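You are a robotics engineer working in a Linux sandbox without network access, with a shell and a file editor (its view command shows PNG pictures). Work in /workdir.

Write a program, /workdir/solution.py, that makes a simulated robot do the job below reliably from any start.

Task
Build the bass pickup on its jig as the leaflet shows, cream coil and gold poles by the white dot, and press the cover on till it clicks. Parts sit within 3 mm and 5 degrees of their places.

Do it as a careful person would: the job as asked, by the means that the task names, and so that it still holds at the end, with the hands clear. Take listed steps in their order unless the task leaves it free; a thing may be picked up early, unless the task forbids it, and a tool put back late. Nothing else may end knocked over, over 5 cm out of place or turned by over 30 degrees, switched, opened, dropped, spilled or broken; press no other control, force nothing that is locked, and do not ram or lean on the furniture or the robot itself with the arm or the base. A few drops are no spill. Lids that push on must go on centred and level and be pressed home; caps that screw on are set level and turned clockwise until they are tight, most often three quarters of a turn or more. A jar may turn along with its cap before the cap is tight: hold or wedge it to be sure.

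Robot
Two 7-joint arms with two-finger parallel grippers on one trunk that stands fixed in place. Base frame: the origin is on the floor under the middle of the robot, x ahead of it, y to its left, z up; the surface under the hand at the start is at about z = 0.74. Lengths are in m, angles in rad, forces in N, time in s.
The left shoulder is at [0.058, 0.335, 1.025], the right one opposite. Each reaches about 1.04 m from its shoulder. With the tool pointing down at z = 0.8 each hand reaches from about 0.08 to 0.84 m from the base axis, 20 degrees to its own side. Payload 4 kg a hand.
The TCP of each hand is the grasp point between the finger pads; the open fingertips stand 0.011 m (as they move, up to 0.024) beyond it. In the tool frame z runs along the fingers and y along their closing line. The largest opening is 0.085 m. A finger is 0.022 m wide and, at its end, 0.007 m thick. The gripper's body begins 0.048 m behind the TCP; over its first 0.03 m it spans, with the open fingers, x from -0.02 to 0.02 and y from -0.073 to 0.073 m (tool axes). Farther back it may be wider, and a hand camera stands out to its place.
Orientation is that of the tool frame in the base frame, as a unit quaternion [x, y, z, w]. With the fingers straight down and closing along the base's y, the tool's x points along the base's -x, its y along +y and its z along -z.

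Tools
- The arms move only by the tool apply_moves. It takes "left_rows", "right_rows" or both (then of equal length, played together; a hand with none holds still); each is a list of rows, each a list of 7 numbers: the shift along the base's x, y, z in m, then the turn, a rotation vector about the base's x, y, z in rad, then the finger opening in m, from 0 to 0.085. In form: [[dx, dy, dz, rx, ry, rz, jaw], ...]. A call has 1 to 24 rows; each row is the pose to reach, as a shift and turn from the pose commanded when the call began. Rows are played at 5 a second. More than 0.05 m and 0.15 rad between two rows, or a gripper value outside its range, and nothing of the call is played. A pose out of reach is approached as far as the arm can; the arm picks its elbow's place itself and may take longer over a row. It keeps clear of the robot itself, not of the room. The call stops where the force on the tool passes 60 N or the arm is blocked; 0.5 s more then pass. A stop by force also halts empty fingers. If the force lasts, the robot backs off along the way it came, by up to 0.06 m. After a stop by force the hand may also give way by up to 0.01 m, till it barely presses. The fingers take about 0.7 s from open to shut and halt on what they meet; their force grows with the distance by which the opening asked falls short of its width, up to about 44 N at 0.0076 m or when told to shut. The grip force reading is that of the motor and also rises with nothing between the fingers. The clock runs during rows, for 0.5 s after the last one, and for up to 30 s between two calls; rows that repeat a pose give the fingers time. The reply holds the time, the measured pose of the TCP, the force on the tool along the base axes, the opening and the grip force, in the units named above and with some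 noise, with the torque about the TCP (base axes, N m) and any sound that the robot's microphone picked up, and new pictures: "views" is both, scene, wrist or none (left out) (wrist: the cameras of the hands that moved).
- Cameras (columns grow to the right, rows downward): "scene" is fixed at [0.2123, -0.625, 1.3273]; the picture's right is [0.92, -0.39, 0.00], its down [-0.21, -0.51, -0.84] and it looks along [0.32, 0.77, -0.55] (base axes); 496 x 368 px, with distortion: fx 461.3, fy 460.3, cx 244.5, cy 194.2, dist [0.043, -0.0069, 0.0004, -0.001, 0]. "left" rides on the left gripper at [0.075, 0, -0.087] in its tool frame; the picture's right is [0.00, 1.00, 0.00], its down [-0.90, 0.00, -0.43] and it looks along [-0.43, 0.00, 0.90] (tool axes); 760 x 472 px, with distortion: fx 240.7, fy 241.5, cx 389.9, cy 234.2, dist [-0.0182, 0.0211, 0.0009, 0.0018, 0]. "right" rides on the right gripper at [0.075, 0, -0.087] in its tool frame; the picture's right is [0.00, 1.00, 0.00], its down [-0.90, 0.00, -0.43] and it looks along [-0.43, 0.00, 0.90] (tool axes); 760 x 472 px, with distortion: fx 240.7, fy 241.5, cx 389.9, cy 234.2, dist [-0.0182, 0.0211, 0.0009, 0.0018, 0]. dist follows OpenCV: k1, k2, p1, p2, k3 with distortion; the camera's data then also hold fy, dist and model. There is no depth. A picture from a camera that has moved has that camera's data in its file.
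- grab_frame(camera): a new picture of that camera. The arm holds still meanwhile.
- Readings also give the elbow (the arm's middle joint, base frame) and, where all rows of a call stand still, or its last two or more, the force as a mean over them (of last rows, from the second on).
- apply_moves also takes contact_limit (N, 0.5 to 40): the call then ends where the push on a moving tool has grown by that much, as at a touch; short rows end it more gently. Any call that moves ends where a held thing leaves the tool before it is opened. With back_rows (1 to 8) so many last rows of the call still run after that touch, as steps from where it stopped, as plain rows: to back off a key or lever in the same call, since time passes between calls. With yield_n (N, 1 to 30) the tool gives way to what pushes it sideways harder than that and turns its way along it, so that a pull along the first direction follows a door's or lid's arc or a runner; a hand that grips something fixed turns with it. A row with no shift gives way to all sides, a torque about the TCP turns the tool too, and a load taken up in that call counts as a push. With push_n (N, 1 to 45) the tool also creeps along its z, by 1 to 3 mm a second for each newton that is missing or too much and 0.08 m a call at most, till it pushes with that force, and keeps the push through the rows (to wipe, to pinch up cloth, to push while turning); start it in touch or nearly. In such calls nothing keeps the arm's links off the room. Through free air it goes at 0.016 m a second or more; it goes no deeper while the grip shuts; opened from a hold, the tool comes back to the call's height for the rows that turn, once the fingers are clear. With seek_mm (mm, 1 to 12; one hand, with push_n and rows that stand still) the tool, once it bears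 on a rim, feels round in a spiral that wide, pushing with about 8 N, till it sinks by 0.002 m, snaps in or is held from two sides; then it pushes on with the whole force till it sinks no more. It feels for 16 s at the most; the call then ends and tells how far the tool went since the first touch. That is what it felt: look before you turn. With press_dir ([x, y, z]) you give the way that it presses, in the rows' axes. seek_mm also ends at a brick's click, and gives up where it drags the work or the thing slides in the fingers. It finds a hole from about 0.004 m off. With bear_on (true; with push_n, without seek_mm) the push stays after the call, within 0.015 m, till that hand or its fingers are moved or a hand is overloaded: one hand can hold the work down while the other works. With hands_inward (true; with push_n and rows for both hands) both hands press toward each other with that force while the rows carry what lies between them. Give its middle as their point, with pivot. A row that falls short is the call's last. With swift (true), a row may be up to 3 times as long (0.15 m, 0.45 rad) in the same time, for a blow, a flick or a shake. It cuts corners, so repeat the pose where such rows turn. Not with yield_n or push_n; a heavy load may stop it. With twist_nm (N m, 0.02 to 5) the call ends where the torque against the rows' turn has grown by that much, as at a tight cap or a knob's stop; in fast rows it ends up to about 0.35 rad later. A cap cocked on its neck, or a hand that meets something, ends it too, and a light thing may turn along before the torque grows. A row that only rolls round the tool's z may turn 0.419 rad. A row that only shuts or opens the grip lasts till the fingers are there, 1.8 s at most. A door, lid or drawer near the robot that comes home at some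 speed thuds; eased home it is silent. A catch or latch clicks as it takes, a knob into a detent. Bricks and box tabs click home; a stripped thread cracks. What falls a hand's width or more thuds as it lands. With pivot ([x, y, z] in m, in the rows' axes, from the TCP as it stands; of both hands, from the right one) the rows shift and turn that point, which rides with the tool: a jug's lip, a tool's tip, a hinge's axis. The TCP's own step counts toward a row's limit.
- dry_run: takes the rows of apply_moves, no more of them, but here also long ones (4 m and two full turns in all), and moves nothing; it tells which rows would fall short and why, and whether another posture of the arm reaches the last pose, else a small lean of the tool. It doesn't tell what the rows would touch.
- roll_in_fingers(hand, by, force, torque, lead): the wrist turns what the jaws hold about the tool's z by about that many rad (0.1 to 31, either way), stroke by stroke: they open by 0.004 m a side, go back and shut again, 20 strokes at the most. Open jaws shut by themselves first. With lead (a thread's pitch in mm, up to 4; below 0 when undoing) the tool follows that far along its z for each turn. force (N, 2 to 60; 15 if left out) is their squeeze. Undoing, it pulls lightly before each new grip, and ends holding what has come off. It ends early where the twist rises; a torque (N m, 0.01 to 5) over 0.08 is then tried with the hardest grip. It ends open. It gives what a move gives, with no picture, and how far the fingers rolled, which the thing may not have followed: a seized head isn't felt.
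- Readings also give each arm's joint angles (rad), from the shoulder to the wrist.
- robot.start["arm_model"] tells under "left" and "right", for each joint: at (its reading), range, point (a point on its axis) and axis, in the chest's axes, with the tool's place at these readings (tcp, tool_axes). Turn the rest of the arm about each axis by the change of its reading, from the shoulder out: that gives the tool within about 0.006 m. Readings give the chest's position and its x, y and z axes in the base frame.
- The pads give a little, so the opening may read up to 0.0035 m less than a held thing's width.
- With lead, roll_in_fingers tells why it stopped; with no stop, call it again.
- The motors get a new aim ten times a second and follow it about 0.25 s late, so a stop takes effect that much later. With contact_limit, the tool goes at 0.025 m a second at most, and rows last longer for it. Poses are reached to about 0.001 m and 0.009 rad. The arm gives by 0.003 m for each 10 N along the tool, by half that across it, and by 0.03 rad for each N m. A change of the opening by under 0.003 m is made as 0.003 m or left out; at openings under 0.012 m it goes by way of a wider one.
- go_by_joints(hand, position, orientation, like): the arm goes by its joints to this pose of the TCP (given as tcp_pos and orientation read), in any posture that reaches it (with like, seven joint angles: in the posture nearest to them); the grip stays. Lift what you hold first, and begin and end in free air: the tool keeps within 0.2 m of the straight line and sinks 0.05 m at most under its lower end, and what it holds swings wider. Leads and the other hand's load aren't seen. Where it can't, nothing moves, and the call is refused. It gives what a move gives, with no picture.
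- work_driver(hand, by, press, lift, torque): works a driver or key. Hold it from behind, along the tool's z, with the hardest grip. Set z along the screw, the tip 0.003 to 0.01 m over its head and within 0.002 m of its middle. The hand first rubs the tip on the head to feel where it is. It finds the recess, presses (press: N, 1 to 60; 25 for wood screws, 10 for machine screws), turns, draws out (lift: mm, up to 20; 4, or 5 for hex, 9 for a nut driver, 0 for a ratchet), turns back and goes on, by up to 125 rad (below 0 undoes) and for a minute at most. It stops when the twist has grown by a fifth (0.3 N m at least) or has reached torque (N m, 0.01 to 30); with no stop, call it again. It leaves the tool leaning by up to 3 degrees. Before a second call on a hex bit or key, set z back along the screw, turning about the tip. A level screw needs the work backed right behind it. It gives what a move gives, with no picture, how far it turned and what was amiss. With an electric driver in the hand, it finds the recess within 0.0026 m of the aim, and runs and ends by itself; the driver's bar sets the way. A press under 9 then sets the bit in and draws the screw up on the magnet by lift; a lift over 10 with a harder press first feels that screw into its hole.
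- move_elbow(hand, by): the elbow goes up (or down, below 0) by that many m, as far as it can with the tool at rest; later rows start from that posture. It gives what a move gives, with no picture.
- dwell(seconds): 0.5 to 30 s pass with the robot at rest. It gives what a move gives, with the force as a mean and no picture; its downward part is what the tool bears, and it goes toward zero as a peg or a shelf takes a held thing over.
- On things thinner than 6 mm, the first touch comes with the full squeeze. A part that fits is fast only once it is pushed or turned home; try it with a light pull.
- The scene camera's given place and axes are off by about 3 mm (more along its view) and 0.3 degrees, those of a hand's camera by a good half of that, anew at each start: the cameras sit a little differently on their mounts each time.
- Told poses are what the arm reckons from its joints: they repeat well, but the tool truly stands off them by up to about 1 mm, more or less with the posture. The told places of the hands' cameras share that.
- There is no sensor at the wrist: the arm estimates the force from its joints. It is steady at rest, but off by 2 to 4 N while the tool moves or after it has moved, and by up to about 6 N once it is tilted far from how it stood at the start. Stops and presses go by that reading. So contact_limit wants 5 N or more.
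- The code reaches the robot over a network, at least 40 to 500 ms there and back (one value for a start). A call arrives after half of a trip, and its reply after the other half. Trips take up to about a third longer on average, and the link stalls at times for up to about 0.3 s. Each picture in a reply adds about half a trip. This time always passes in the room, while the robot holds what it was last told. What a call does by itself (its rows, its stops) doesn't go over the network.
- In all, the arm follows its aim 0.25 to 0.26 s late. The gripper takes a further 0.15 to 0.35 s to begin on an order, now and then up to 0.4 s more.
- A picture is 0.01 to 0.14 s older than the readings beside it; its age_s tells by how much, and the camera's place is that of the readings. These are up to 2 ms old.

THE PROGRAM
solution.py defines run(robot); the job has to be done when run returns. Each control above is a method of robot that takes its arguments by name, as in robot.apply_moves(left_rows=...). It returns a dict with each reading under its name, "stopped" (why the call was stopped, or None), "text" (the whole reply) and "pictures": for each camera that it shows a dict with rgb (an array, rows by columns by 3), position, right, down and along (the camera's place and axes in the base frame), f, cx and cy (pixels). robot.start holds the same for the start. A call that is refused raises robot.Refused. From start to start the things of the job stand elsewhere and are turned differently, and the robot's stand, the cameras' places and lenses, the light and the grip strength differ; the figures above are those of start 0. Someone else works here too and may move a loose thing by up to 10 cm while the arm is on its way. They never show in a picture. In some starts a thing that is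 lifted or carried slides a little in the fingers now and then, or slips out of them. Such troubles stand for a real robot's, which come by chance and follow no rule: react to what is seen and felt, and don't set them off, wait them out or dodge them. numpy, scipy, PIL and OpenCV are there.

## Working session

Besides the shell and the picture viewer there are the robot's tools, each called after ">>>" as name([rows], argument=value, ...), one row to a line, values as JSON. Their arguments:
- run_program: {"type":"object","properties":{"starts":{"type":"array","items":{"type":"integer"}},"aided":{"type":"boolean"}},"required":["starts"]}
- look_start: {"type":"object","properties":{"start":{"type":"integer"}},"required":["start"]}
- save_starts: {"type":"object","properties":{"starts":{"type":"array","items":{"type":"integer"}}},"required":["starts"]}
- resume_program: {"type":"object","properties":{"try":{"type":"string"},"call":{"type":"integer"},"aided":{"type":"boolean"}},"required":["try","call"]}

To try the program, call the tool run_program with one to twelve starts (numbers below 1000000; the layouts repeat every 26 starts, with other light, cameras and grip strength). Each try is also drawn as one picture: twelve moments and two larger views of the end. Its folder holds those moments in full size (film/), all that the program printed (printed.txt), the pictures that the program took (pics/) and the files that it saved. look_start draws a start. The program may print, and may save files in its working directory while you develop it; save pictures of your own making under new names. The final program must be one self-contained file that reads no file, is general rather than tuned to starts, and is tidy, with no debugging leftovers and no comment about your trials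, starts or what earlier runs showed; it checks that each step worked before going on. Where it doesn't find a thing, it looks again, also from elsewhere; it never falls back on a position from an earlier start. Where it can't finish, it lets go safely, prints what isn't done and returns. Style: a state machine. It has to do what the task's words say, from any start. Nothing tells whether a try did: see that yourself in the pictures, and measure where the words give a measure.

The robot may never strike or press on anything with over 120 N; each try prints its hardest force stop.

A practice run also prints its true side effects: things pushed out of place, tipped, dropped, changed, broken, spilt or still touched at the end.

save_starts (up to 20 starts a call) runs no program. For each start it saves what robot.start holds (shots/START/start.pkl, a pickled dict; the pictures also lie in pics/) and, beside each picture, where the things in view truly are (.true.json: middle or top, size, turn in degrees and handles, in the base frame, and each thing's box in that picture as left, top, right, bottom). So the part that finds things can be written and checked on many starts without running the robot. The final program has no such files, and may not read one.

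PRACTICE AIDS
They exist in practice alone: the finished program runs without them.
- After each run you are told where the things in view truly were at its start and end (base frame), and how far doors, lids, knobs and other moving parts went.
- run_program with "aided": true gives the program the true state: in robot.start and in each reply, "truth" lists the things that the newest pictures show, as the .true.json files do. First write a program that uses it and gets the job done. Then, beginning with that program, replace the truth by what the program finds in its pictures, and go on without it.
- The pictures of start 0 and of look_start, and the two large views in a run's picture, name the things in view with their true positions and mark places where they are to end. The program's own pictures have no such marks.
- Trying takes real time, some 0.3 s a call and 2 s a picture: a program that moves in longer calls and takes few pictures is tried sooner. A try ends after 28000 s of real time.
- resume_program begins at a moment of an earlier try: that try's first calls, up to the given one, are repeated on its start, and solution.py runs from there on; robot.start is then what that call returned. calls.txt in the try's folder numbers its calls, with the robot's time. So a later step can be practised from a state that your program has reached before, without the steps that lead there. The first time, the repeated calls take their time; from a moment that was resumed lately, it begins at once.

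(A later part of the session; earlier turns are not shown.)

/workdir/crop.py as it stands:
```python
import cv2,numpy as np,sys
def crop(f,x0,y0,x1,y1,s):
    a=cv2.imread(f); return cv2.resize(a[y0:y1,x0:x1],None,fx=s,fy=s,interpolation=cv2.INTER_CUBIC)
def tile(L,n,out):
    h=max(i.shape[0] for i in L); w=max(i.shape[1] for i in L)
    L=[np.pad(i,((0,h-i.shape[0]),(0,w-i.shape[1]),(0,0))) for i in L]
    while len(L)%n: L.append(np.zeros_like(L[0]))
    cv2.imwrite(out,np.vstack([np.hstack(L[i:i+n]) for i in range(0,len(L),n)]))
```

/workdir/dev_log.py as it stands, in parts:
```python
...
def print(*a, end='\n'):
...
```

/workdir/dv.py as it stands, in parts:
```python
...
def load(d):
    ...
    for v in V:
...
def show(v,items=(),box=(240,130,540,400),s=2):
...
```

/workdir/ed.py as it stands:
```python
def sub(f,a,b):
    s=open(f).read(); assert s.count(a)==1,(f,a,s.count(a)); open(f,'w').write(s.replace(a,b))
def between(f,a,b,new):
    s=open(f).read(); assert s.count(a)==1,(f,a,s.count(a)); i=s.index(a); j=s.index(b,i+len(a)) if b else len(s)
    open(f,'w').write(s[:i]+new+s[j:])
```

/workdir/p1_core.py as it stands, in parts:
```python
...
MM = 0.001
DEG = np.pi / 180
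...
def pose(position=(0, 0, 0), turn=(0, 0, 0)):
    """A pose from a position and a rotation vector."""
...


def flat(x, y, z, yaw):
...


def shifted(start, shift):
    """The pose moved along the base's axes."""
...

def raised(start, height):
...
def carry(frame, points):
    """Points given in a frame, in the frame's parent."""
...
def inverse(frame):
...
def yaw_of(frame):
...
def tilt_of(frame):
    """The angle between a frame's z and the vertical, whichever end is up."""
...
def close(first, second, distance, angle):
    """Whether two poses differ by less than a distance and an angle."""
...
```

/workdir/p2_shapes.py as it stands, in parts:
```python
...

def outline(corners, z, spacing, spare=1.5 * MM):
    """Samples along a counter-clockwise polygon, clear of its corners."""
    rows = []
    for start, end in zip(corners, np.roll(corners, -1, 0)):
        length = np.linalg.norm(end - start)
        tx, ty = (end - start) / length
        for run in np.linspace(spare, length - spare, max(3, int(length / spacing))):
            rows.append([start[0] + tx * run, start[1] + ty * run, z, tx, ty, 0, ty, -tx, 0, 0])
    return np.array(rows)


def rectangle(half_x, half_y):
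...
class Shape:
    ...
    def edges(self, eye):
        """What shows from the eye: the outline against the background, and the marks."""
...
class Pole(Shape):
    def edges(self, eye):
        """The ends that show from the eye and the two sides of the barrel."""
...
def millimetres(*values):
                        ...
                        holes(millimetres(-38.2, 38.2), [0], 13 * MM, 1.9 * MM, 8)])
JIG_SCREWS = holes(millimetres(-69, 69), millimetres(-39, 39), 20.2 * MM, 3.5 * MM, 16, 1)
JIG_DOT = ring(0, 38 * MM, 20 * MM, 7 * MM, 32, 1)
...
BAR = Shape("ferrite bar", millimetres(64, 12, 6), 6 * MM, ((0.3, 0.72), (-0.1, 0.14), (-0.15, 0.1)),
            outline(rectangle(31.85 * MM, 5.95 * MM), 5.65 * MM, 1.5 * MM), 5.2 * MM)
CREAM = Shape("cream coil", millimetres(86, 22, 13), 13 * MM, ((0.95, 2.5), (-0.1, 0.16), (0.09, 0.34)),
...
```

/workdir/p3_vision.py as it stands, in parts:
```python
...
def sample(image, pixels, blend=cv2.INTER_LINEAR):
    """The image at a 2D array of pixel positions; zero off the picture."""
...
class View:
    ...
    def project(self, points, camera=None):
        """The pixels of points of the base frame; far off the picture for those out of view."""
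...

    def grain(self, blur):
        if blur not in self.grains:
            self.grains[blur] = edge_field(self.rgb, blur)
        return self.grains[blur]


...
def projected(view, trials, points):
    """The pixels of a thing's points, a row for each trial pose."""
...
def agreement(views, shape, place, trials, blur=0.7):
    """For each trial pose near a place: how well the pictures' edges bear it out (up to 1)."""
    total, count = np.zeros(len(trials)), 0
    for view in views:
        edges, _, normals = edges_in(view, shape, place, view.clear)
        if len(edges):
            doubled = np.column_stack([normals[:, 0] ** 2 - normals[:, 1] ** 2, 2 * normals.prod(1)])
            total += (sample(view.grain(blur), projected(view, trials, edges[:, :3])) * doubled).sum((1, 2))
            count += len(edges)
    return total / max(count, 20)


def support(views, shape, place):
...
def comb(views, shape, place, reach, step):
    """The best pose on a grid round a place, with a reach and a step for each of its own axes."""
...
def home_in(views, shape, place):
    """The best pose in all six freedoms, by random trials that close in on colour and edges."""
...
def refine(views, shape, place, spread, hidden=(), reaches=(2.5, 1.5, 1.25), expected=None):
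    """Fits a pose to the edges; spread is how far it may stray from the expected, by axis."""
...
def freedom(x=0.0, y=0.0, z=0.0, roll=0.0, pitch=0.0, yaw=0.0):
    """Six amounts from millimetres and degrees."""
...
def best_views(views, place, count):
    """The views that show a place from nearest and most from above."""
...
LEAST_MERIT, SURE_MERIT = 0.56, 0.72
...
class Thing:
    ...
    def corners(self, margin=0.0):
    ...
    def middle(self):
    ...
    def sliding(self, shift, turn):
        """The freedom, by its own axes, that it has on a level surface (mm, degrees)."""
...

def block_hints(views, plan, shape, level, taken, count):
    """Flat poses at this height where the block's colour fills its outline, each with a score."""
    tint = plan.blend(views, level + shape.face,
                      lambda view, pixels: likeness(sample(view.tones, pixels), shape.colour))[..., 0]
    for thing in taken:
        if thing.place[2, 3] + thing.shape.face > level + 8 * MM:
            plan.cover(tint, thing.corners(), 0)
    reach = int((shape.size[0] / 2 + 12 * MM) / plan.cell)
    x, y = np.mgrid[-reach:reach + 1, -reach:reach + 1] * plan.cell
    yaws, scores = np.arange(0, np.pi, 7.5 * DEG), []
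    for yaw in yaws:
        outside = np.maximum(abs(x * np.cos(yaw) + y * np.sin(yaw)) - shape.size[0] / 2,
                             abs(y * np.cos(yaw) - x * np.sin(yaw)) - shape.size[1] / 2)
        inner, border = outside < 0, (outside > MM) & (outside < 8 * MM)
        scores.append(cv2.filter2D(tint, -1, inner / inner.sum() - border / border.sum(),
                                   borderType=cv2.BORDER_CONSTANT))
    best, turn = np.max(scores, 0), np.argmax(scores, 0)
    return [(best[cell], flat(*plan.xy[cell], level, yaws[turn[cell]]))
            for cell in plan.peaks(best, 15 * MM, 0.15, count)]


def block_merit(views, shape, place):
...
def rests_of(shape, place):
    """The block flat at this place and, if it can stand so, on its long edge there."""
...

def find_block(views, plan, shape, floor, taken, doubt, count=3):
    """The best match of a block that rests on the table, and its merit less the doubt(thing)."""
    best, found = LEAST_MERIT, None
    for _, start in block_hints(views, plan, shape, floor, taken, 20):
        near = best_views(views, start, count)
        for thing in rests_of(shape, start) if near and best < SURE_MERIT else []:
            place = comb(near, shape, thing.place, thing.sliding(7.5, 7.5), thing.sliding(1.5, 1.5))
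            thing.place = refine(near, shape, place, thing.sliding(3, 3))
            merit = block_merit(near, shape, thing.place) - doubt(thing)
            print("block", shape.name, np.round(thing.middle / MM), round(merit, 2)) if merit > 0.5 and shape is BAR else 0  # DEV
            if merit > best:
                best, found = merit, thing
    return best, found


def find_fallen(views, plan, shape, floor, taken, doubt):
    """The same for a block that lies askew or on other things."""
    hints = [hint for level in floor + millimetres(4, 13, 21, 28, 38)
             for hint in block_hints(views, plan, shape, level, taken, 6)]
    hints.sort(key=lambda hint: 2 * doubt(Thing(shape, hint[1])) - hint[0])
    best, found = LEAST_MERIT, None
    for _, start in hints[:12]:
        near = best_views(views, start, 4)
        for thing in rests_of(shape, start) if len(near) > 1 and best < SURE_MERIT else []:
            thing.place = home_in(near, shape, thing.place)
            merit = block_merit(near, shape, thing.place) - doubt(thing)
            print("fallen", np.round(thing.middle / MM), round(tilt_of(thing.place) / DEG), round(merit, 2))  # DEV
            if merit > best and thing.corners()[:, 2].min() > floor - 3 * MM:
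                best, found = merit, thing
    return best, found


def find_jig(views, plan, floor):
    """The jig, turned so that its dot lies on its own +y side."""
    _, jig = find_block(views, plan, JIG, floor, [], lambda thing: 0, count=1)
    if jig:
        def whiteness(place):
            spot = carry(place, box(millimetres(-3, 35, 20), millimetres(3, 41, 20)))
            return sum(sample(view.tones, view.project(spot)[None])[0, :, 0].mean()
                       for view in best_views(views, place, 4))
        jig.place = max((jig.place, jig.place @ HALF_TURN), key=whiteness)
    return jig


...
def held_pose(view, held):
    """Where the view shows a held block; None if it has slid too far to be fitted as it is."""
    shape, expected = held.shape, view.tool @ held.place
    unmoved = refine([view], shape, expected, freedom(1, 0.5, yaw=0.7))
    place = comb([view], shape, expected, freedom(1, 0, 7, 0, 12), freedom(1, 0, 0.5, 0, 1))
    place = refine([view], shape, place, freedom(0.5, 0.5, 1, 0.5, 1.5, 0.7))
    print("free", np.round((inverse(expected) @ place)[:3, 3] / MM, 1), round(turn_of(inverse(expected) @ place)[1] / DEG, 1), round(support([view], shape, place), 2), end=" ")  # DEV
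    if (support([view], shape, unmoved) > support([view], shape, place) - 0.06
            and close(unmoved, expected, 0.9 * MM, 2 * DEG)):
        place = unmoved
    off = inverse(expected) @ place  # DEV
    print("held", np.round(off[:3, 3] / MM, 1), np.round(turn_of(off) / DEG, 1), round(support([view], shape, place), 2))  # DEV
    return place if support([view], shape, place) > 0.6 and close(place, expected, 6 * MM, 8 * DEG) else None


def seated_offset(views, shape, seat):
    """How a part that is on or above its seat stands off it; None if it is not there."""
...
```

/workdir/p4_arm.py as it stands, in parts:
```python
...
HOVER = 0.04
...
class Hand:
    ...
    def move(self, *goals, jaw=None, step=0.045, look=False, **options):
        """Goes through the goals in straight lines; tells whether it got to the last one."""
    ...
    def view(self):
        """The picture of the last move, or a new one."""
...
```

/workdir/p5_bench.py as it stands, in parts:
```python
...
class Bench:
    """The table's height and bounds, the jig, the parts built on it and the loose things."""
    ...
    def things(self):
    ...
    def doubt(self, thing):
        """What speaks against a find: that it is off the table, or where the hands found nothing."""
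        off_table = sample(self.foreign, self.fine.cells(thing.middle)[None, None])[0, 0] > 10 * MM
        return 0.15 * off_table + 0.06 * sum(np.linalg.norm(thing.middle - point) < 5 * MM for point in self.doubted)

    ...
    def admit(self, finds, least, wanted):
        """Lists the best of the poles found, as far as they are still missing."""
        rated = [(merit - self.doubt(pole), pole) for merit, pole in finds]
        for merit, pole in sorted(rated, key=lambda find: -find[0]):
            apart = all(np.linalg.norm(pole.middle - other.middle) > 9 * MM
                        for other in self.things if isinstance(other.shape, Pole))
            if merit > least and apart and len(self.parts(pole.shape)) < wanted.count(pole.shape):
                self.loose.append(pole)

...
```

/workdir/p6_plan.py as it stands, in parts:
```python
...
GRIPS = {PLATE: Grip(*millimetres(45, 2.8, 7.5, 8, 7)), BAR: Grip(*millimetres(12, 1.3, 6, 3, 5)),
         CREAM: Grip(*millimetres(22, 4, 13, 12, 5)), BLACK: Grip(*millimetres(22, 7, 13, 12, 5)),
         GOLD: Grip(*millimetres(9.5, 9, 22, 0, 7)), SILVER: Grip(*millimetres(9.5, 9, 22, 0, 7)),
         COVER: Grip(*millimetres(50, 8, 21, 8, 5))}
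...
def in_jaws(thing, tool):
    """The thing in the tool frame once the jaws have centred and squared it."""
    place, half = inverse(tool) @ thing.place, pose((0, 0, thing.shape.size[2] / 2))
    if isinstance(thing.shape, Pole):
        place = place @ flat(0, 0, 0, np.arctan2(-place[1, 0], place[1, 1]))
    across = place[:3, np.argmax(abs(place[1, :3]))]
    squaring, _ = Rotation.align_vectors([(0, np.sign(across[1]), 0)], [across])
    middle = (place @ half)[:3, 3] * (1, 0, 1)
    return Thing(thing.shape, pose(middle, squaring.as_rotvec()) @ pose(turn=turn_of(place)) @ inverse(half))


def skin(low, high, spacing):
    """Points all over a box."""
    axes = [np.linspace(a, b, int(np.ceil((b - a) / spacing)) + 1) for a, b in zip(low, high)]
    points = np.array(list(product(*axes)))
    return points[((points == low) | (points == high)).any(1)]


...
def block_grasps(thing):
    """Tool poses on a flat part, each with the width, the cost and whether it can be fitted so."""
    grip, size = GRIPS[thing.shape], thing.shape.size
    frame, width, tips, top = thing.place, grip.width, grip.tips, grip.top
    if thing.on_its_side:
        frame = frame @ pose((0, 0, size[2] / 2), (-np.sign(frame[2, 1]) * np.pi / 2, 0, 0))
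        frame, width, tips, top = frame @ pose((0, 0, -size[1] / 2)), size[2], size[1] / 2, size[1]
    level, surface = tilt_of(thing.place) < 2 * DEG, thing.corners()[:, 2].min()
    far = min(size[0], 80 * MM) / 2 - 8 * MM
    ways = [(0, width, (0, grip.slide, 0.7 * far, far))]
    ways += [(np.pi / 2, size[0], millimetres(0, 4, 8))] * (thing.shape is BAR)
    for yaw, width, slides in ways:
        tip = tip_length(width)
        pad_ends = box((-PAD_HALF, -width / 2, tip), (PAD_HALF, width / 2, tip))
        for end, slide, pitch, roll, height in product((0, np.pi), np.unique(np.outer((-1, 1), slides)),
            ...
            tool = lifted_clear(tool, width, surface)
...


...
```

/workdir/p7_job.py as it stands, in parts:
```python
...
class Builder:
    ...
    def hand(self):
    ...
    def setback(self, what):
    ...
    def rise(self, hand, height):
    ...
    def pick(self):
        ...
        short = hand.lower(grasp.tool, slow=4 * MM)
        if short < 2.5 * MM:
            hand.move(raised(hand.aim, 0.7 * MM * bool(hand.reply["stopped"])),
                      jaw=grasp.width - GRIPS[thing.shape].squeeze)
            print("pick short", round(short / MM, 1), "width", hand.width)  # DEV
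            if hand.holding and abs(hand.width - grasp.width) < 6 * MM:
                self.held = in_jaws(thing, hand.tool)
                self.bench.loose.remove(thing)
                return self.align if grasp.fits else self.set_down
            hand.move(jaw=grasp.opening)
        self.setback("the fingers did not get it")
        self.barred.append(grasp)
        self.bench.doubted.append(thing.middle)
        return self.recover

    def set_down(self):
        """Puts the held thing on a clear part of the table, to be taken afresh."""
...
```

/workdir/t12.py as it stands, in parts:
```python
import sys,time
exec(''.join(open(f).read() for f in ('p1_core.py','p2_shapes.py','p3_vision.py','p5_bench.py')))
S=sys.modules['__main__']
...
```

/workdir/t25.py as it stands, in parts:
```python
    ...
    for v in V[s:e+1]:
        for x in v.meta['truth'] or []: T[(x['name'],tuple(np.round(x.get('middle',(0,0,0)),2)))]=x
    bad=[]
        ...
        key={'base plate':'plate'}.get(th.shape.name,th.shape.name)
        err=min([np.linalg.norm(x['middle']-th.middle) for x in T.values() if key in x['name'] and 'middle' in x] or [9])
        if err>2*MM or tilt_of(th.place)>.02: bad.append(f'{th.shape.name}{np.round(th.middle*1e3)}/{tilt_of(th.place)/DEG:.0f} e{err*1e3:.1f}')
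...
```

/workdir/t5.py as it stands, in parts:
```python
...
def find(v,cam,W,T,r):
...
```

View /workdir/v/a.png

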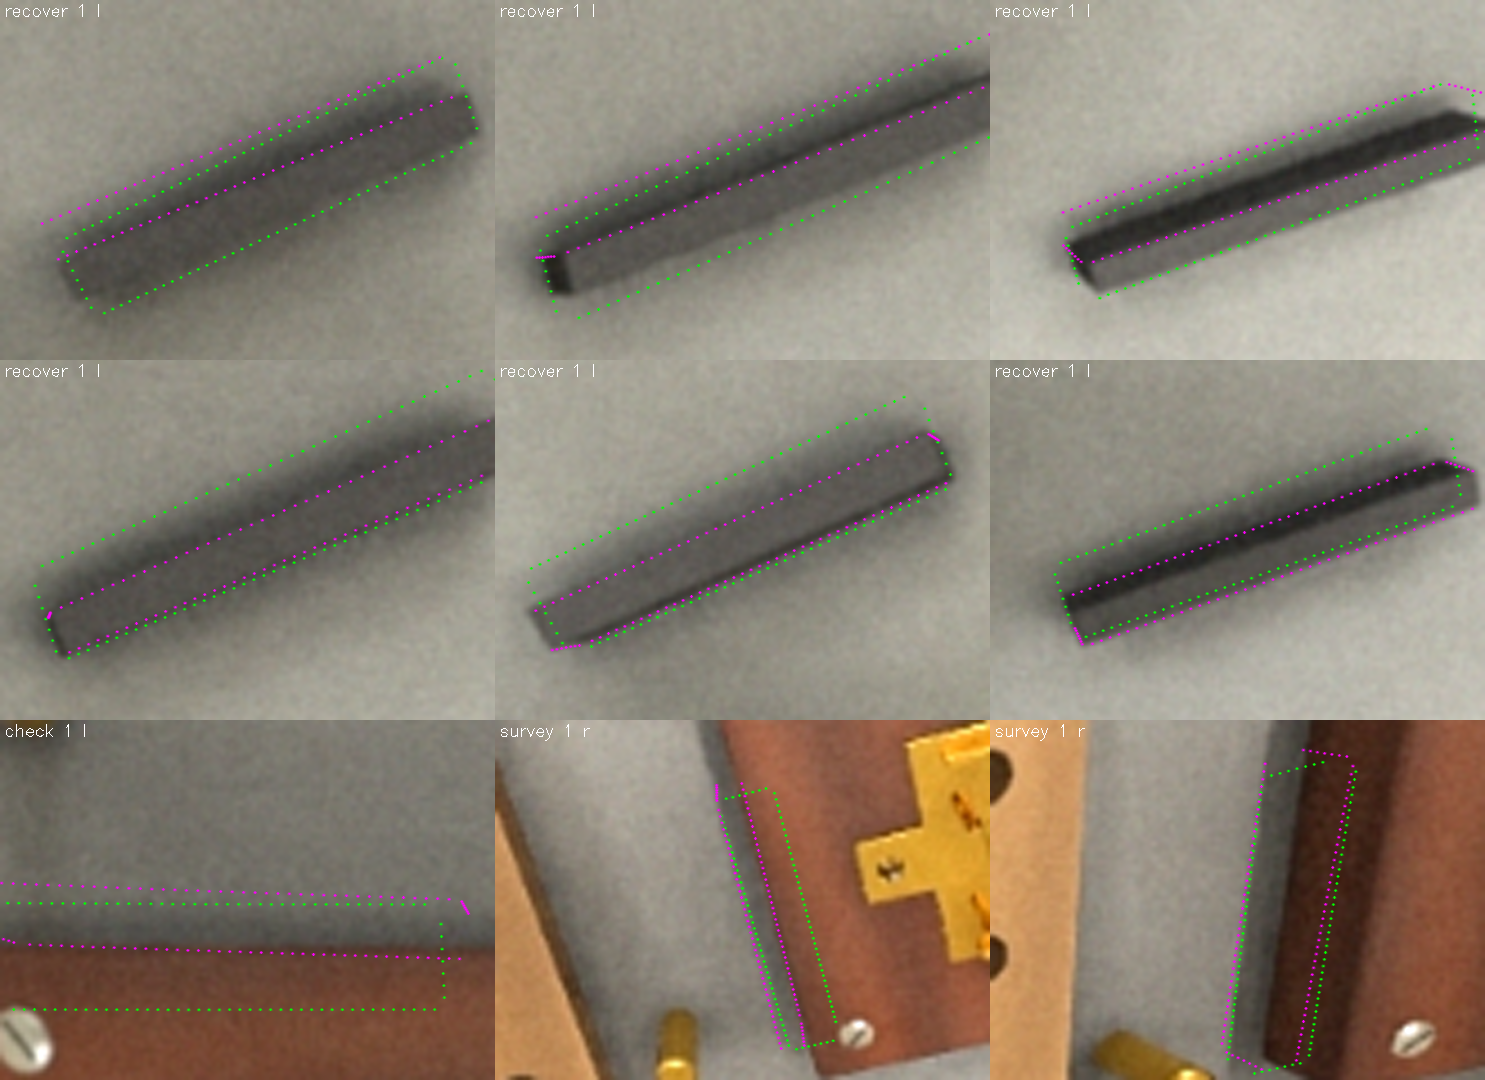

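```bash
cd /workdir && cat > t27.py <<'E'
from dv import *
from multiprocessing import Pool
def crisp_field(rgb,blur,k):
    level = np.sqrt(cv2.GaussianBlur(rgb, (0, 0), blur) + 10)
    gx, gy = (cv2.Sobel(level, -1, dx, 1 - dx) / 8 for dx in (1, 0))
    xx, yy, xy = (gx * gx).mean(2), (gy * gy).mean(2), (gx * gy).mean(2)
    f=np.dstack([xx - yy, 2 * xy]); e=xx+yy
    sharp=np.clip(e/(cv2.GaussianBlur(e,(0,0),2.5)+1e-6)-k,0,1) if k else 1
    return f*(sharp/(e+0.012))[...,None]
def cands(W,k):
    for v in W: v.grains={0.7:crisp_field(v.rgb,0.7,k)}
    plan=Bench().coarse; out=[]
    for sc,start in block_hints(W,plan,BAR,.74,[],10):
        near=best_views(W,start,3)
        for thing in rests_of(BAR,start) if near else []:
            place = comb(near, BAR, thing.place, thing.sliding(7, 8), thing.sliding(1, 1))
            p = refine(near, BAR, place, thing.sliding(1, 1),reaches=(1.25,1.25))
            thing.place=max((p,place),key=lambda q:support(near,BAR,q))
            out.append((block_merit(near,BAR,thing.place),thing))
    return sorted(out,key=lambda o:-o[0])
def one(a):
    d,e,n=a; V=load(d); last={w.hand.name:w.hand for w in V}
    for v in V: v.hand=last[v.hand.name]
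    s=''
    for k in (0,.8):
        s+=f'{d} {e} k={k}: '+' '.join(f"{m:.2f}{np.round(t.middle[:2]*1e3).astype(int)}{'E' if t.on_its_side else ''}" for m,t in cands(V[e-n:e+1],k)[:4])+'\n'
    return s
with Pool(2) as p:
    for r in p.imap(one,[('020_start20',e,14) for e in(42,73,89,133,161)]+[('020_start20',11,11),('020_start16',11,11),('019_start16',38,15),('019_start19',11,11),('018_start2',11,11),('018_start6',11,11)]): print(r,end='')
E
OMP_NUM_THREADS=1 python t27.py
```

```text
020_start20 42 k=0: 0.62[ 513 -499]E 0.59[ 671 -480] 0.57[ 669 -481]E 0.55[601 -98]E
020_start20 42 k=0.8: 0.43[ 513 -500]E 0.39[ 832 -357]E 0.36[ 833 -356] 0.33[601 -99]E
020_start20 73 k=0: 0.70[390  16]E 0.65[ 512 -499]E 0.65[389  21] 0.60[600 -97]E
020_start20 73 k=0.8: 0.56[387  21]E 0.46[ 512 -499]E 0.46[595 -98]E 0.43[ 787 -395]E
020_start20 89 k=0: 0.67[389  17] 0.65[389  19]E 0.62[ 514 -499]E 0.60[600 -98]E
020_start20 89 k=0.8: 0.48[389  19]E 0.47[600 -98]E 0.45[ 513 -500]E 0.39[ 831 -358]E
020_start20 133 k=0: 0.86[390  13]E 0.76[391  11] 0.62[ 513 -500]E 0.60[ 671 -481]
020_start20 133 k=0.8: 0.74[390  13]E 0.42[ 513 -500]E 0.41[391  11] 0.41[ 831 -358]E
020_start20 161 k=0: 0.82[391  11]E 0.74[392   9] 0.62[ 513 -499]E 0.52[ 793 -404]E
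020_start20 161 k=0.8: 0.68[391  11]E 0.43[392   8] 0.42[ 513 -500]E 0.34[473 538]
020_start20 11 k=0: 0.80[489  55] 0.64[ 513 -500]E 0.59[ 672 -487] 0.58[603 -98]E
020_start20 11 k=0.8: 0.60[489  54] 0.47[ 513 -500]E 0.44[609 -98]E 0.40[485  54]E
020_start16 11 k=0: 0.88[501   9] 0.57[499   7]E 0.56[ 525 -413]E 0.51[757 267]E
020_start16 11 k=0.8: 0.71[501   9] 0.49[499   7]E 0.43[ 787 -527]E 0.43[ 788 -389]
019_start16 38 k=0: 0.73[743 -79] 0.58[600 -47]E 0.54[742 -79]E 0.51[ 795 -380]E
019_start16 38 k=0.8: 0.52[744 -79] 0.43[ 790 -374] 0.43[ 790 -352] 0.42[ 788 -346]E
019_start19 11 k=0: 0.85[747 -86] 0.61[ 670 -489]E 0.59[ 513 -499]E 0.57[ 672 -483]
019_start19 11 k=0.8: 0.66[747 -86] 0.51[744 -85]E 0.44[ 670 -480]E 0.42[ 513 -500]E
018_start2 11 k=0: 0.89[690 120] 0.60[600 -97]E 0.57[ 513 -501]E 0.55[ 792 -483]
018_start2 11 k=0.8: 0.76[690 120] 0.47[690 123]E 0.44[ 790 -486] 0.43[ 788 -473]E
018_start6 11 k=0: 0.89[398  89] 0.68[ 512 -455]E 0.52[531  26] 0.49[ 829 -314]
018_start6 11 k=0.8: 0.72[398  89] 0.42[ 509 -460]E 0.41[ 830 -313] 0.39[531  35]
```

```bash
cd /workdir && cat > e2.py <<'E'
from ed import *
f='p3_vision.py'
between(f,'    def grain(self, blur):','# ----','''    def grain(self, *kind):
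        if kind not in self.grains:
            self.grains[kind] = edge_field(self.rgb, *kind)
        return self.grains[kind]


def edge_field(rgb, blur, crisp=False):
    """Each pixel's edge direction as a doubled angle, 1 long on clear edges, 0 on plain areas.

    With crisp, the soft edges of shadows do not count."""
    level = np.sqrt(cv2.GaussianBlur(rgb, (0, 0), blur) + 10)
    gx, gy = (cv2.Sobel(level, -1, dx, 1 - dx) / 8 for dx in (1, 0))
    xx, yy, xy = (gx * gx).mean(2), (gy * gy).mean(2), (gx * gy).mean(2)
    weight = 1 / (xx + yy + 0.012)
    if crisp:
        weight *= 1.15 * np.clip((xx + yy) / (cv2.GaussianBlur(xx + yy, (0, 0), 2.5) + 1e-6) - 0.7, 0, 1)
    return np.dstack([xx - yy, 2 * xy]) * weight[..., None]


''')
sub(f,'''            total += (sample(view.grain(blur), projected(view, trials, edges[:, :3])) * doubled).sum((1, 2))
''','''            grain = view.grain(blur, shape is BAR and blur < 1)
            total += (sample(grain, projected(view, trials, edges[:, :3])) * doubled).sum((1, 2))
''')
between(f,'def find_block(views','def find_jig(','''def find_block(views, plan, shape, floor, taken, doubt, count=3):
    """The best match of a block that rests on the table, and its merit less the doubt(thing)."""
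    best, found = -np.inf, None
    for _, start in block_hints(views, plan, shape, floor, taken, 20):
        near = best_views(views, start, count)
        for thing in rests_of(shape, start) if near and best < SURE_MERIT else []:
            place = comb(near, shape, thing.place, thing.sliding(7.5, 7.5), thing.sliding(1.25, 1.25))
            thing.place = refine(near, shape, place, thing.sliding(2, 2), reaches=(1.5, 1.25))
            merit = block_merit(near, shape, thing.place)
            print("block", shape.name, np.round(thing.middle / MM), round(merit, 2), round(doubt(thing), 2)) if merit > 0.5 and shape is BAR else 0  # DEV
            if merit > LEAST_MERIT and merit - doubt(thing) > best:
                best, found = merit - doubt(thing), thing
    return best, found


def find_fallen(views, plan, shape, floor, taken, doubt):
    """The same for a block that lies askew or on other things."""
    hints = [hint for level in floor + millimetres(4, 13, 21, 28, 38)
             for hint in block_hints(views, plan, shape, level, taken, 6)]
    hints.sort(key=lambda hint: 2 * doubt(Thing(shape, hint[1])) - hint[0])
    best, found = -np.inf, None
    for _, start in hints[:12]:
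        near = best_views(views, start, 4)
        for thing in rests_of(shape, start) if len(near) > 1 and best < SURE_MERIT else []:
            thing.place = home_in(near, shape, thing.place)
            merit = block_merit(near, shape, thing.place) * (thing.corners()[:, 2].min() > floor - 3 * MM)
            print("fallen", np.round(thing.middle / MM), round(tilt_of(thing.place) / DEG), round(merit, 2))  # DEV
            if merit > LEAST_MERIT and merit - doubt(thing) > best:
                best, found = merit - doubt(thing), thing
    return best, found


''')
f='p2_shapes.py'
sub(f,'''def outline(corners, z, spacing, spare=1.5 * MM):''','''def outline(corners, z, spacing, spare=1.5 * MM, least=3):''')
sub(f,'max(3, int(length / spacing))','max(least, int(length / spacing))')
sub(f,'5.65 * MM, 1.5 * MM), 5.2 * MM)','5.65 * MM, 1.5 * MM, least=16), 5.2 * MM)')
sub('p5_bench.py','0.15 * off_table + 0.06 *','0.2 * off_table + 0.1 *')
sub('p5_bench.py','''        rated = [(merit - self.doubt(pole), pole) for merit, pole in finds]
        for merit, pole in sorted(rated, key=lambda find: -find[0]):''','''        for merit, pole in sorted(finds, key=lambda find: self.doubt(find[1]) - find[0]):''')
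E
python e2.py; sed -i "s/T\[(x\['name'\],tuple(np.round(x.get('middle',(0,0,0)),2)))\]=x/T[(x['name'],tuple(np.round(x.get('centre',(0,0,0)),2)))]=x/; s/x\['middle'\]-th.middle/x['centre']-th.middle/; s/and 'middle' in x/and 'centre' in x/" t25.py; python t25.py 020_start20 42,73,89,133,161 | grep -v ' 0\.[0-4]'
cat > t28.py <<'E'
from dv import *
# bar: inspect merit, in-hand fit, seated fit
for d in sorted(glob.glob('runs/'+sys.argv[1])):
    V=load(d[5:]); print(d[5:],end=' ')
    chk=[v for v in V if v.tag=='check' and v.meta['step']==1][-2:]
    for v in V:
        m=v.meta
        if m['step']!=1: continue
        if v.tag=='inspect' and m['thing'][0]==BAR.name:
            th=Thing(BAR,m['thing'][1]); p=comb([v],BAR,th.place,th.sliding(3,0),th.sliding(.5,0)); p=refine([v],BAR,p,th.sliding(2,3)); print('insp',round(support([v],BAR,p),2),end=' ')
        if v.tag=='align' and v.width>.01: print(held_pose(v,Thing(BAR,m['held'][1])) is not None,end=' ')
    b=V[-1].meta['built']
    if len(b)>1: seated_offset(chk,BAR,b[1][1])
    else: print()
E
python t28.py '01[67]*' | tr '\n' ' ' | sed 's/ \(01[67]_\)/\n\1/g'
```

```text
fallen [628. -14. 764.] 29 0.8
42 13 0 ['ferrite bar[628. -14. 764.]/29 e1.2'] 16
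fallen [388.  20. 745.] 50 0.52
73 13 0 ['ferrite bar[387.  21. 746.]/90 e0.8'] 17
fallen [389.  17. 745.] 61 0.59
fallen [389.  19. 750.] 75 0.54
89 13 0 ['ferrite bar[389.  19. 746.]/90 e0.7'] 18
133 13 0 ['ferrite bar[390.  13. 746.]/90 e0.4'] 9
161 13 0 ['ferrite bar[392.  11. 746.]/90 e0.7'] 6
016_start3 insp 0.77 free [-1.   0.1  1.8] 0.5 0.86 held [-0.1 -0.   0. ] [-0.  -0.  -0.4] 0.82 True seated [ 0.1  0.1 -0.2] [ 0.8 -0.6  0.3] 0.91
016_start4 insp 0.74 free [-1.3  0.   0.2] -3.2 1.0 held [-0.1  0.  -0. ] [ 0.  -0.  -0.3] 0.95 True seated [-0.2 -0.4  0.3] [ 0.3  0.4 -0.2] 1.02
016_start5 insp 0.78 insp 0.91 free [-1.2  0.2  1. ] -4.1 1.04 held [-0.4  0.1 -0. ] [-0.  -0.   0.1] 0.98 True seated [-0.1  0.   0.2] [ 0.6  0.2 -0.2] 1.03
016_start6 insp 0.82 free [-0.9 -0.   1.5] 0.5 0.92 held [-0.1 -0.1  0. ] [-0.  -0.  -0.2] 0.91 True seated [-0.4  0.1 -0.2] [ 0.5 -0.4 -0.1] 0.89
016_start7 insp 0.77 free [-0.2  0.1  0.2] 0.1 0.95 held [-0.3  0.2  0. ] [-0.   0.  -0.2] 0.97 True seated [-0.   0.3  0.2] [0.4 0.1 0.2] 1.03
016_start9 insp 0.7 free [-0.9  0.2  1.6] 0.7 0.85 held [0.  0.2 0. ] [-0.  -0.  -0.3] 0.81 True seated [-0.   0.1  0.5] [ 0.3  0.4 -0. ] 0.94
017_start10 insp 0.7 free [-0.8 -0.   1.7] 1.3 0.83 held [0.2 0.  0. ] [-0. -0.  0.] 0.81 True seated [-0.  -0.4  0.4] [1.3 0.5 0.2] 0.96
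017_start11 insp 0.76 free [-1.3 -0.1  0.4] -3.4 0.96 held [-0.1 -0.  -0. ] [-0.  -0.   0.1] 0.92 True insp 0.8 free [-1.2  0.  -0.1] -3.2 1.01 held [-1.2  0.  -0.1] [-0.  -3.2  0.2] 1.01 True seated [ 0.1 -0.  -0.3] [ 1.   0.  -0.1] 0.95
017_start12 insp 0.88 free [-0.9 -0.4  0.5] -0.1 0.9 held [-0.6 -0.4  0. ] [ 0.  -0.  -0.3] 0.85 True seated [-0.1 -0.1  0.9] [ 0.4 -0.3  0. ] 1.0
017_start13 insp 0.83 free [1.1 0.  0.6] 2.8 0.73 held [-0.   0.1  0. ] [-0.  -0.  -0.1] 0.68 True seated [-0.1 -0.2  0.2] [ 0.5 -0.5  0.2] 0.94
017_start14 insp 0.82 free [ 0.1  0.3 -0.1] 1.2 0.96 held [ 0.1  0.3 -0.1] [-0.1  1.2  0.5] 0.96 True seated [-0.3  0.2 -0.1] [ 0.5  0.3 -0.2] 0.97
017_start15 insp 0.95 insp 0.87 free [-0.2  0.4  0.2] -0.7 0.85 held [-0.2  0.5  0. ] [-0.  -0.  -0.3] 0.82 True seated [-0.1  0.1 -0.3] [ 0.6 -0.3  0.1] 0.91 
```

```bash
cd /workdir && grep -B4 'has shifted' runs/020_start16/log.txt | cut -c1-160; python t28.py '020_start16'; cat > e2.py <<'E'
from ed import *
f='p3_vision.py'
sub(f,'support([view], shape, place) - 0.06','support([view], shape, place) - 0.1')
sub(f,'''            thing.place = home_in(near, shape, thing.place)
''','''            thing.place = home_in(near, shape, thing.place)
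            level = squared(thing, 2).place
            level = refine(near, shape, level, thing.sliding(2, 2) + np.r_[2 * MM * abs(level[2, :3]), 0, 0, 0])
            if support(near, shape, level) > support(near, shape, thing.place) - 0.05:
                thing.place = level
''')
sub(f,'''def block_hints(''','''def squared(thing, axis):
    """The thing, turned about its middle by the least that lays one of its edges along an axis."""
    edge = thing.place[:3, np.argmax(abs(thing.place[axis, :3]))]
    turn, _ = Rotation.align_vectors([np.eye(3)[axis] * np.sign(edge[axis])], [edge])
    return Thing(thing.shape, pose(thing.middle, turn.as_rotvec()) @ shifted(thing.place, -thing.middle))


def block_hints(''')
between('p6_plan.py','    place, half = inverse(tool)','def skin(','''    place = inverse(tool) @ thing.place
    if isinstance(thing.shape, Pole):
        place = place @ flat(0, 0, 0, np.arctan2(-place[1, 0], place[1, 1]))
    held = squared(Thing(thing.shape, place), 1)
    return Thing(thing.shape, shifted(held.place, held.middle * (0, -1, 0)))


''')
sub('p6_plan.py','size[2], size[1] / 2, size[1]','size[2], 3 * MM, size[1]')
f='p7_job.py'
between(f,'''        if short < 2.5 * MM:
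            hand.move(raised(hand.aim, 0.7''','''        self.setback("the fingers did not get it")''','''        if short < 2.5 * MM:
            hand.move(raised(hand.aim, 0.7 * MM * bool(hand.reply["stopped"])),
                      jaw=grasp.width - GRIPS[thing.shape].squeeze)
            print("pick short", round(short / MM, 1), "width", hand.width)  # DEV
            if hand.holding and abs(hand.width - grasp.width) < 3.5 * MM:
                self.held = in_jaws(thing, hand.tool)
                self.bench.loose.remove(thing)
                return self.align if grasp.fits else self.set_down
            if thing.shape is BAR and grasp.width < BAR.size[0]:
                hand.move(jaw=0)
                if hand.holding:
                    return self.rethink_bar
            hand.move(jaw=grasp.opening)
''')
sub(f,'''    def set_down(self):''','''    def rethink_bar(self):
        """The jaws tell whether the bar lies flat or stands on its edge."""
        hand, bar = self.hand, self.grasp.thing
        self.setback("lies otherwise than it seemed")
        middle = carry(hand.tool, in_jaws(bar, hand.tool).middle)
        bottom = max(bar.corners()[:, 2].min(), self.bench.floor)
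        rests = rests_of(BAR, flat(*middle[:2], bottom, yaw_of(bar.place)))
        bar.place = rests[int(hand.width < BAR.size[1:].mean())].place
        hand.move(jaw=self.grasp.opening + 6 * MM)
        self.rise(hand, hand.aim[2, 3] + HOVER)
        return self.choose

    def set_down(self):''')
E
python e2.py; python t25.py 020_start20 42 | tail -3;  python t25.py 020_start16 | grep -v '^block\|^fallen'; python t25.py 019_start19 38,54,70,95 | grep -v '^block\|^fallen'
```

```text
== [1] v24 t=100.4 ferrite bar [501.   9. 743.] left twist 156 lean [ 0. -0.] open 26 fits True cost 0.5 
inspect [-0.5  1.   0. ] 0.77
pick short -0.3 width 0.0119
free [-0.1  0.1  6. ] -10.3 0.86 held [-0.1  0.1  6. ] [ -0.  -10.3   0.2] 0.86
ferrite bar: has shifted in the fingers
020_start16 insp 0.79 free [-0.9  0.1  1.1] 3.9 0.91 held [-0.9  0.1  1.1] [0.1 3.9 0.3] 0.91
True insp 0.8 free [0.1 0.2 1.8] 4.2 0.88 held [0.1 0.2 1.8] [0.1 4.2 0.2] 0.88
True seated [ 0.  -0.   0.4] [ 0.6 -0.6  0. ] 0.91
fallen [628. -14. 763.] 0 0.76
fallen [624. -16. 772.] 86 0.41
42 13 0 [] 15
52 11 0 [] 13
80 10 0 ['gold pole[625.  27. 763.]/90 e3.1'] 50
130 2 0 [] 2
149 2 0 ['cover[589.  57. 781.]/14 e0.9'] 8
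38 14 0 ['base plate[588.   5. 774.]/4 e0.7'] 13
54 14 0 ['base plate[510.  42. 759.]/26 e0.6', 'silver pole[ 719. -238.  767.]/90 e189.2'] 62
70 14 0 [] 10
95 13 0 [] 13
```

```bash
cd /workdir && cat > t29.py <<'E'
from dv import *
ims=[]
for d in sys.argv[1:]:
    V=load(d)
    for v in V:
        m=v.meta
        if m['step']==1 and v.tag=='align' and v.width>.01:
            h=Thing(BAR,m['held'][1]); e=v.tool@h.place; p=held_pose(v,h); um=refine([v], BAR, e, freedom(1, 0.5, yaw=0.7))
            print(d,'unmoved',np.round((inverse(e)@um)[:3,3]*1e3,1),round(support([v],BAR,um),2),round(support([v],BAR,e),2))
            u=v.project(e[:3,3]).astype(int); ims.append(show(v,[(BAR,e)]+([(BAR,p)] if p is not None else []),(u[0]-35,u[1]-85,u[0]+35,u[1]+65),5))
tile(ims,5,'v/a.png')
E
python t29.py 020_start16 017_start11 016_start4
```

```text
free [-0.9  0.1  1.1] 3.9 0.91 held [-0.9  0.1  1.1] [0.1 3.9 0.3] 0.91
020_start16 unmoved [0.5 0.1 0. ] 0.6 0.57
free [0.1 0.2 1.8] 4.2 0.88 held [0.1 0.2 1.8] [0.1 4.2 0.2] 0.88
020_start16 unmoved [-0.2  0.   0. ] 0.74 0.67
free [-1.3 -0.1  0.4] -3.4 0.96 held [-0.1 -0.  -0. ] [-0.  -0.   0.1] 0.92
017_start11 unmoved [-0.1 -0.  -0. ] 0.92 0.92
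free [-1.2  0.  -0.1] -3.2 1.01 held [-1.2  0.  -0.1] [-0.  -3.2  0.2] 1.01
017_start11 unmoved [ 0.4 -0.  -0. ] 0.9 0.81
free [-1.3  0.   0.2] -3.2 1.0 held [-0.1  0.  -0. ] [ 0.  -0.  -0.3] 0.95
016_start4 unmoved [-0.1  0.  -0. ] 0.95 0.93
```

View /workdir/v/a.png

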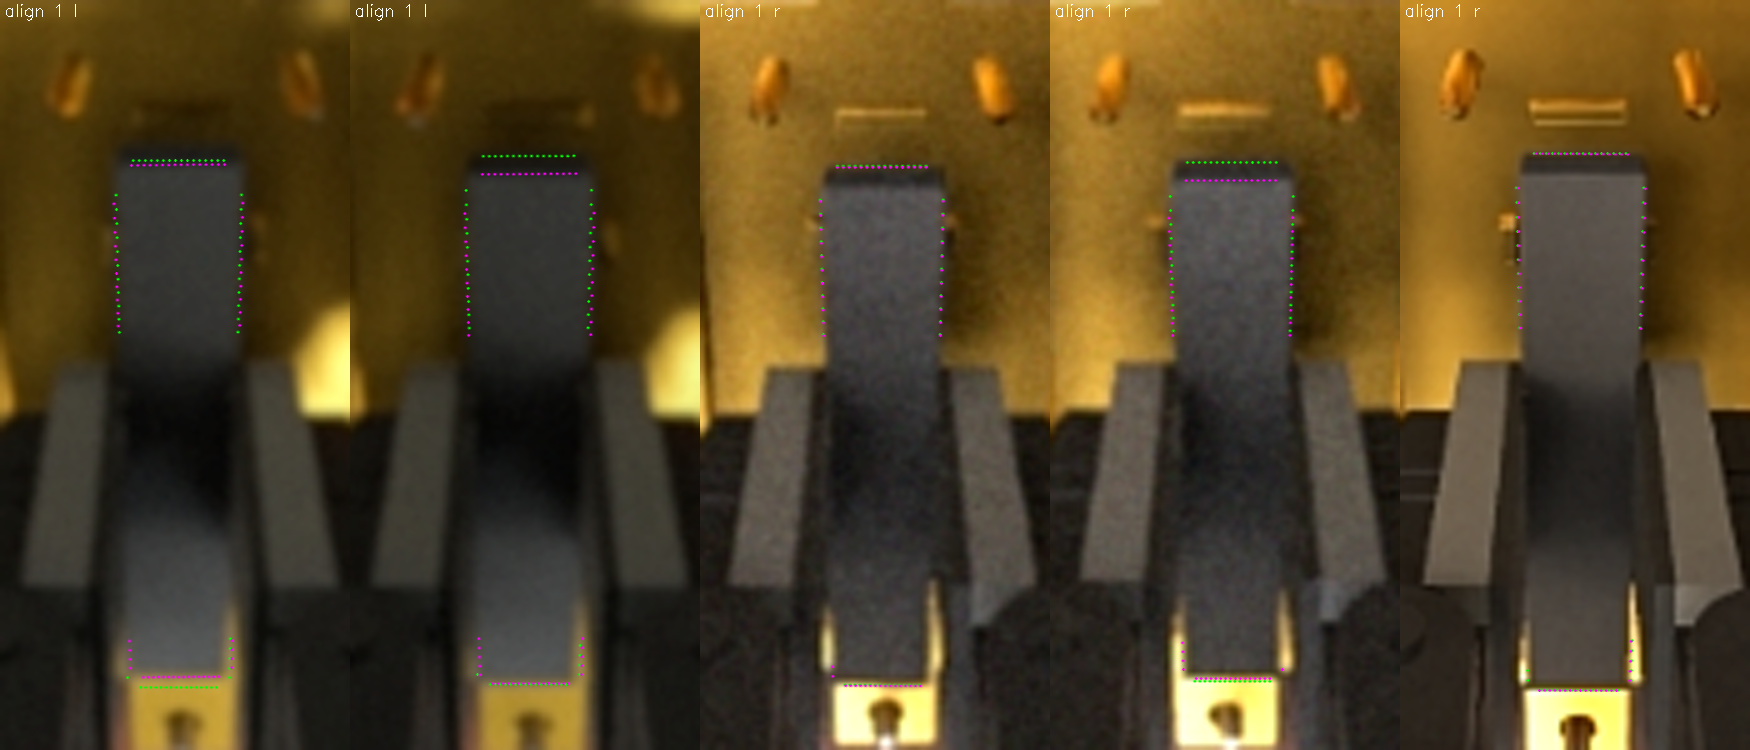

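```bash
cd /workdir && cat > e2.py <<'E'
from ed import *
f='p2_shapes.py'
sub(f,'''            outline(rectangle(31.85 * MM, 5.95 * MM), 5.65 * MM, 1.5 * MM, least=16), 5.2 * MM)''','''            BAR_RIM, 5.2 * MM, BAR_RIM[BAR_RIM[:, 3] == 0])''')
sub(f,'''JIG_SCREWS = holes''','''BAR_RIM = outline(rectangle(31.85 * MM, 5.95 * MM), 5.65 * MM, 1.5 * MM, least=12)
JIG_SCREWS = holes''')
f='p3_vision.py'
sub(f,'''    unmoved = refine([view], shape, expected, freedom(1, 0.5, yaw=0.7))
''','''    unmoved = comb([view], shape, expected, freedom(1), freedom(0.25))
    unmoved = refine([view], shape, unmoved, freedom(0.5, 0.5, yaw=0.7), reaches=(1.5, 1.25))
''')
sub(f,'close(unmoved, expected, 0.9 * MM, 2 * DEG)','close(unmoved, expected, 1.1 * MM, 2 * DEG)')
E
python e2.py; python t28.py '0[12][4670]*' | tr '\n' ' ' | sed 's/ \(0[12][0-9]_\)/\n\1/g; s/True//g'; python t25.py 020_start20 42,73,89,133,161 | grep -v '^fallen'
```

```text
010_start0 insp 0.88 free [-0.6  0.4  1.4] 1.4 0.96 held [ 0.3  0.3 -0. ] [-0.   0.   0.5] 0.96  seated [-0.6 -0.1  2.5] [-0.4  2.1 -0. ] 0.83
014_start0 insp 0.88 insp 0.95 insp 0.86 free [0.1 0.2 0.1] -0.1 0.89 held [0.2 0.2 0. ] [-0.  -0.  -0.1] 0.91  seated [-0.2  0.3  0.6] [ 0.6  0.2 -0.1] 0.96
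014_start1 insp 0.67 insp 1.01 free [-0.8  0.   1. ] 0.9 0.95 held [-0.1  0.4 -0. ] [-0.   0.   0.1] 0.9  seated [-0.2  0.3 -0.1] [ 0.4 -0.1 -0. ] 0.92
014_start17 insp 0.67 free [ 1.4 -0.1 -0.7] 1.0 0.92 held [ 1.4 -0.1 -0.7] [-0.1  1.   0.2] 0.92  seated [-0.1  0.1 -0.2] [ 1.1 -0.3  0.1] 1.0
014_start8 insp 0.77 free [-0.  -0.1 -5. ] -14.5 0.66 held [0.1 0.4 0. ] [-0.  -0.  -0.3] 0.77  seated [-0.2  0.1 -0.2] [ 0.6  0.  -0. ] 0.95
016_start3 insp 0.76 free [-1.   0.1  1.9] 0.6 0.79 held [0.1 0.  0. ] [ 0.  -0.  -0.3] 0.7  seated [ 0.1  0.1 -0.1] [ 0.7 -1.   0.3] 0.92
016_start4 insp 0.76 free [-0.1  0.  -0.1] -0.1 0.99 held [-0.1  0.  -0. ] [ 0.  -0.  -0.3] 1.0  seated [-0.2 -0.4  0.4] [ 0.3  0.6 -0.2] 1.02
016_start5 insp 0.81 insp 0.91 free [-0.2  0.1  0.3] -0.6 1.02 held [-0.4  0.1 -0. ] [-0.  -0.   0.1] 1.02  seated [-0.1  0.   0.3] [ 0.7  0.4 -0.2] 1.02
016_start6 insp 0.81 free [-0.9 -0.   1.5] 0.5 0.78 held [-0.1 -0.1  0. ] [-0.  -0.  -0.2] 0.77  seated [-0.4  0.1 -0.1] [ 0.5 -0.6 -0.1] 0.88
016_start7 insp 0.79 free [ 0.7 -0.   1.6] -1.1 1.01 held [-0.3  0.   0. ] [-0.   0.   0.2] 1.02  seated [0.1 0.3 0.3] [0.4 0.3 0.2] 1.02
016_start9 insp 0.72 free [-0.9  0.2  1.7] 0.9 0.79 held [0.1 0.2 0. ] [-0.  -0.  -0.3] 0.75  seated [-0.   0.1  0.5] [ 0.4  0.5 -0. ] 0.9
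017_start10 insp 0.67 free [-0.8  0.   1.6] 1.1 0.7 held [0.2 0.  0. ] [-0. -0.  0.] 0.68  seated [-0.1 -0.4  0.4] [1.2 0.6 0.2] 0.95
017_start11 insp 0.75 free [0.7 0.1 1.3] -1.1 0.94 held [-0.1  0.  -0. ] [-0.  -0.  -0.1] 0.95  insp 0.79 free [0.9 0.1 1. ] -1.0 0.97 held [ 0.3 -0.  -0. ] [ 0.  -0.   0.2] 0.94  seated [-0.2 -0.  -0.3] [ 0.9  0.1 -0.1] 0.93
017_start12 insp 0.83 free [-1.  -0.4  0.7] 0.3 0.74 held [-0.5 -0.4  0. ] [ 0.  -0.  -0.3] 0.73  seated [-0.  -0.1  1. ] [ 0.5 -0.5  0. ] 0.97
017_start13 insp 0.84 free [ 0.  0. -0.] -0.7 0.7 held [-0.1  0.1  0. ] [ 0.  -0.  -0.1] 0.76  seated [ 0.  -0.1  0.3] [ 0.5 -0.8  0.3] 0.94
017_start14 insp 0.84 free [0.9 0.4 1.5] -0.3 0.99 held [0.2 0.3 0. ] [-0.   0.   0.5] 0.9  seated [-0.3  0.1 -0.1] [ 0.4  0.5 -0.1] 0.93
017_start15 insp 0.87 insp 0.85 free [-0.3  0.6  0.7] 0.1 0.79 held [0.2 0.5 0. ] [-0.  -0.  -0.3] 0.79  seated [-0.1  0.1 -0.2] [ 0.5 -0.4  0.2] 0.91
020_start16 insp 0.83 free [-1.5  0.  -0.2] -0.2 0.87 held [-1.5  0.  -0.2] [ 0.  -0.2 -0.1] 0.87  insp 0.77 free [-1.   0.   1.3] 0.9 0.87 held [-0.2  0.1  0. ] [ 0.  -0.  -0.3] 0.84  seated [ 0.  -0.   0.5] [ 0.5 -1.   0.1] 0.91
020_start20 insp 0.8 insp 0.52 insp 0.69 insp 0.41 insp 0.48 insp 0.4 insp 0.42 insp 0.51 insp 0.45  block ferrite bar [ 513. -499.  746.] 0.52 0.0
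block ferrite bar [ 642. -455.  743.] 0.6 0.2
block ferrite bar [ 641. -452.  746.] 0.59 0.2
42 13 0 [] 13
block ferrite bar [387.  21. 746.] 0.53 0.0
block ferrite bar [ 512. -499.  746.] 0.56 0.0
73 13 0 ['ferrite bar[388.  21. 746.]/90 e0.4'] 13
block ferrite bar [389.  19. 746.] 0.59 0.0
block ferrite bar [ 513. -499.  746.] 0.52 0.0
block ferrite bar [600. -98. 746.] 0.51 0.0
block ferrite bar [ 642. -457.  743.] 0.56 0.2
block ferrite bar [ 641. -454.  746.] 0.52 0.2
89 13 0 ['ferrite bar[389.  19. 745.]/90 e0.9'] 14
block ferrite bar [398.  16. 746.] 0.61 0.0
block ferrite bar [ 513. -500.  746.] 0.51 0.0
133 13 0 ['ferrite bar[398.  16. 746.]/90 e8.6'] 17
block ferrite bar [392.  11. 746.] 0.78 0.0
161 13 0 ['ferrite bar[392.  11. 746.]/90 e0.6'] 8
```

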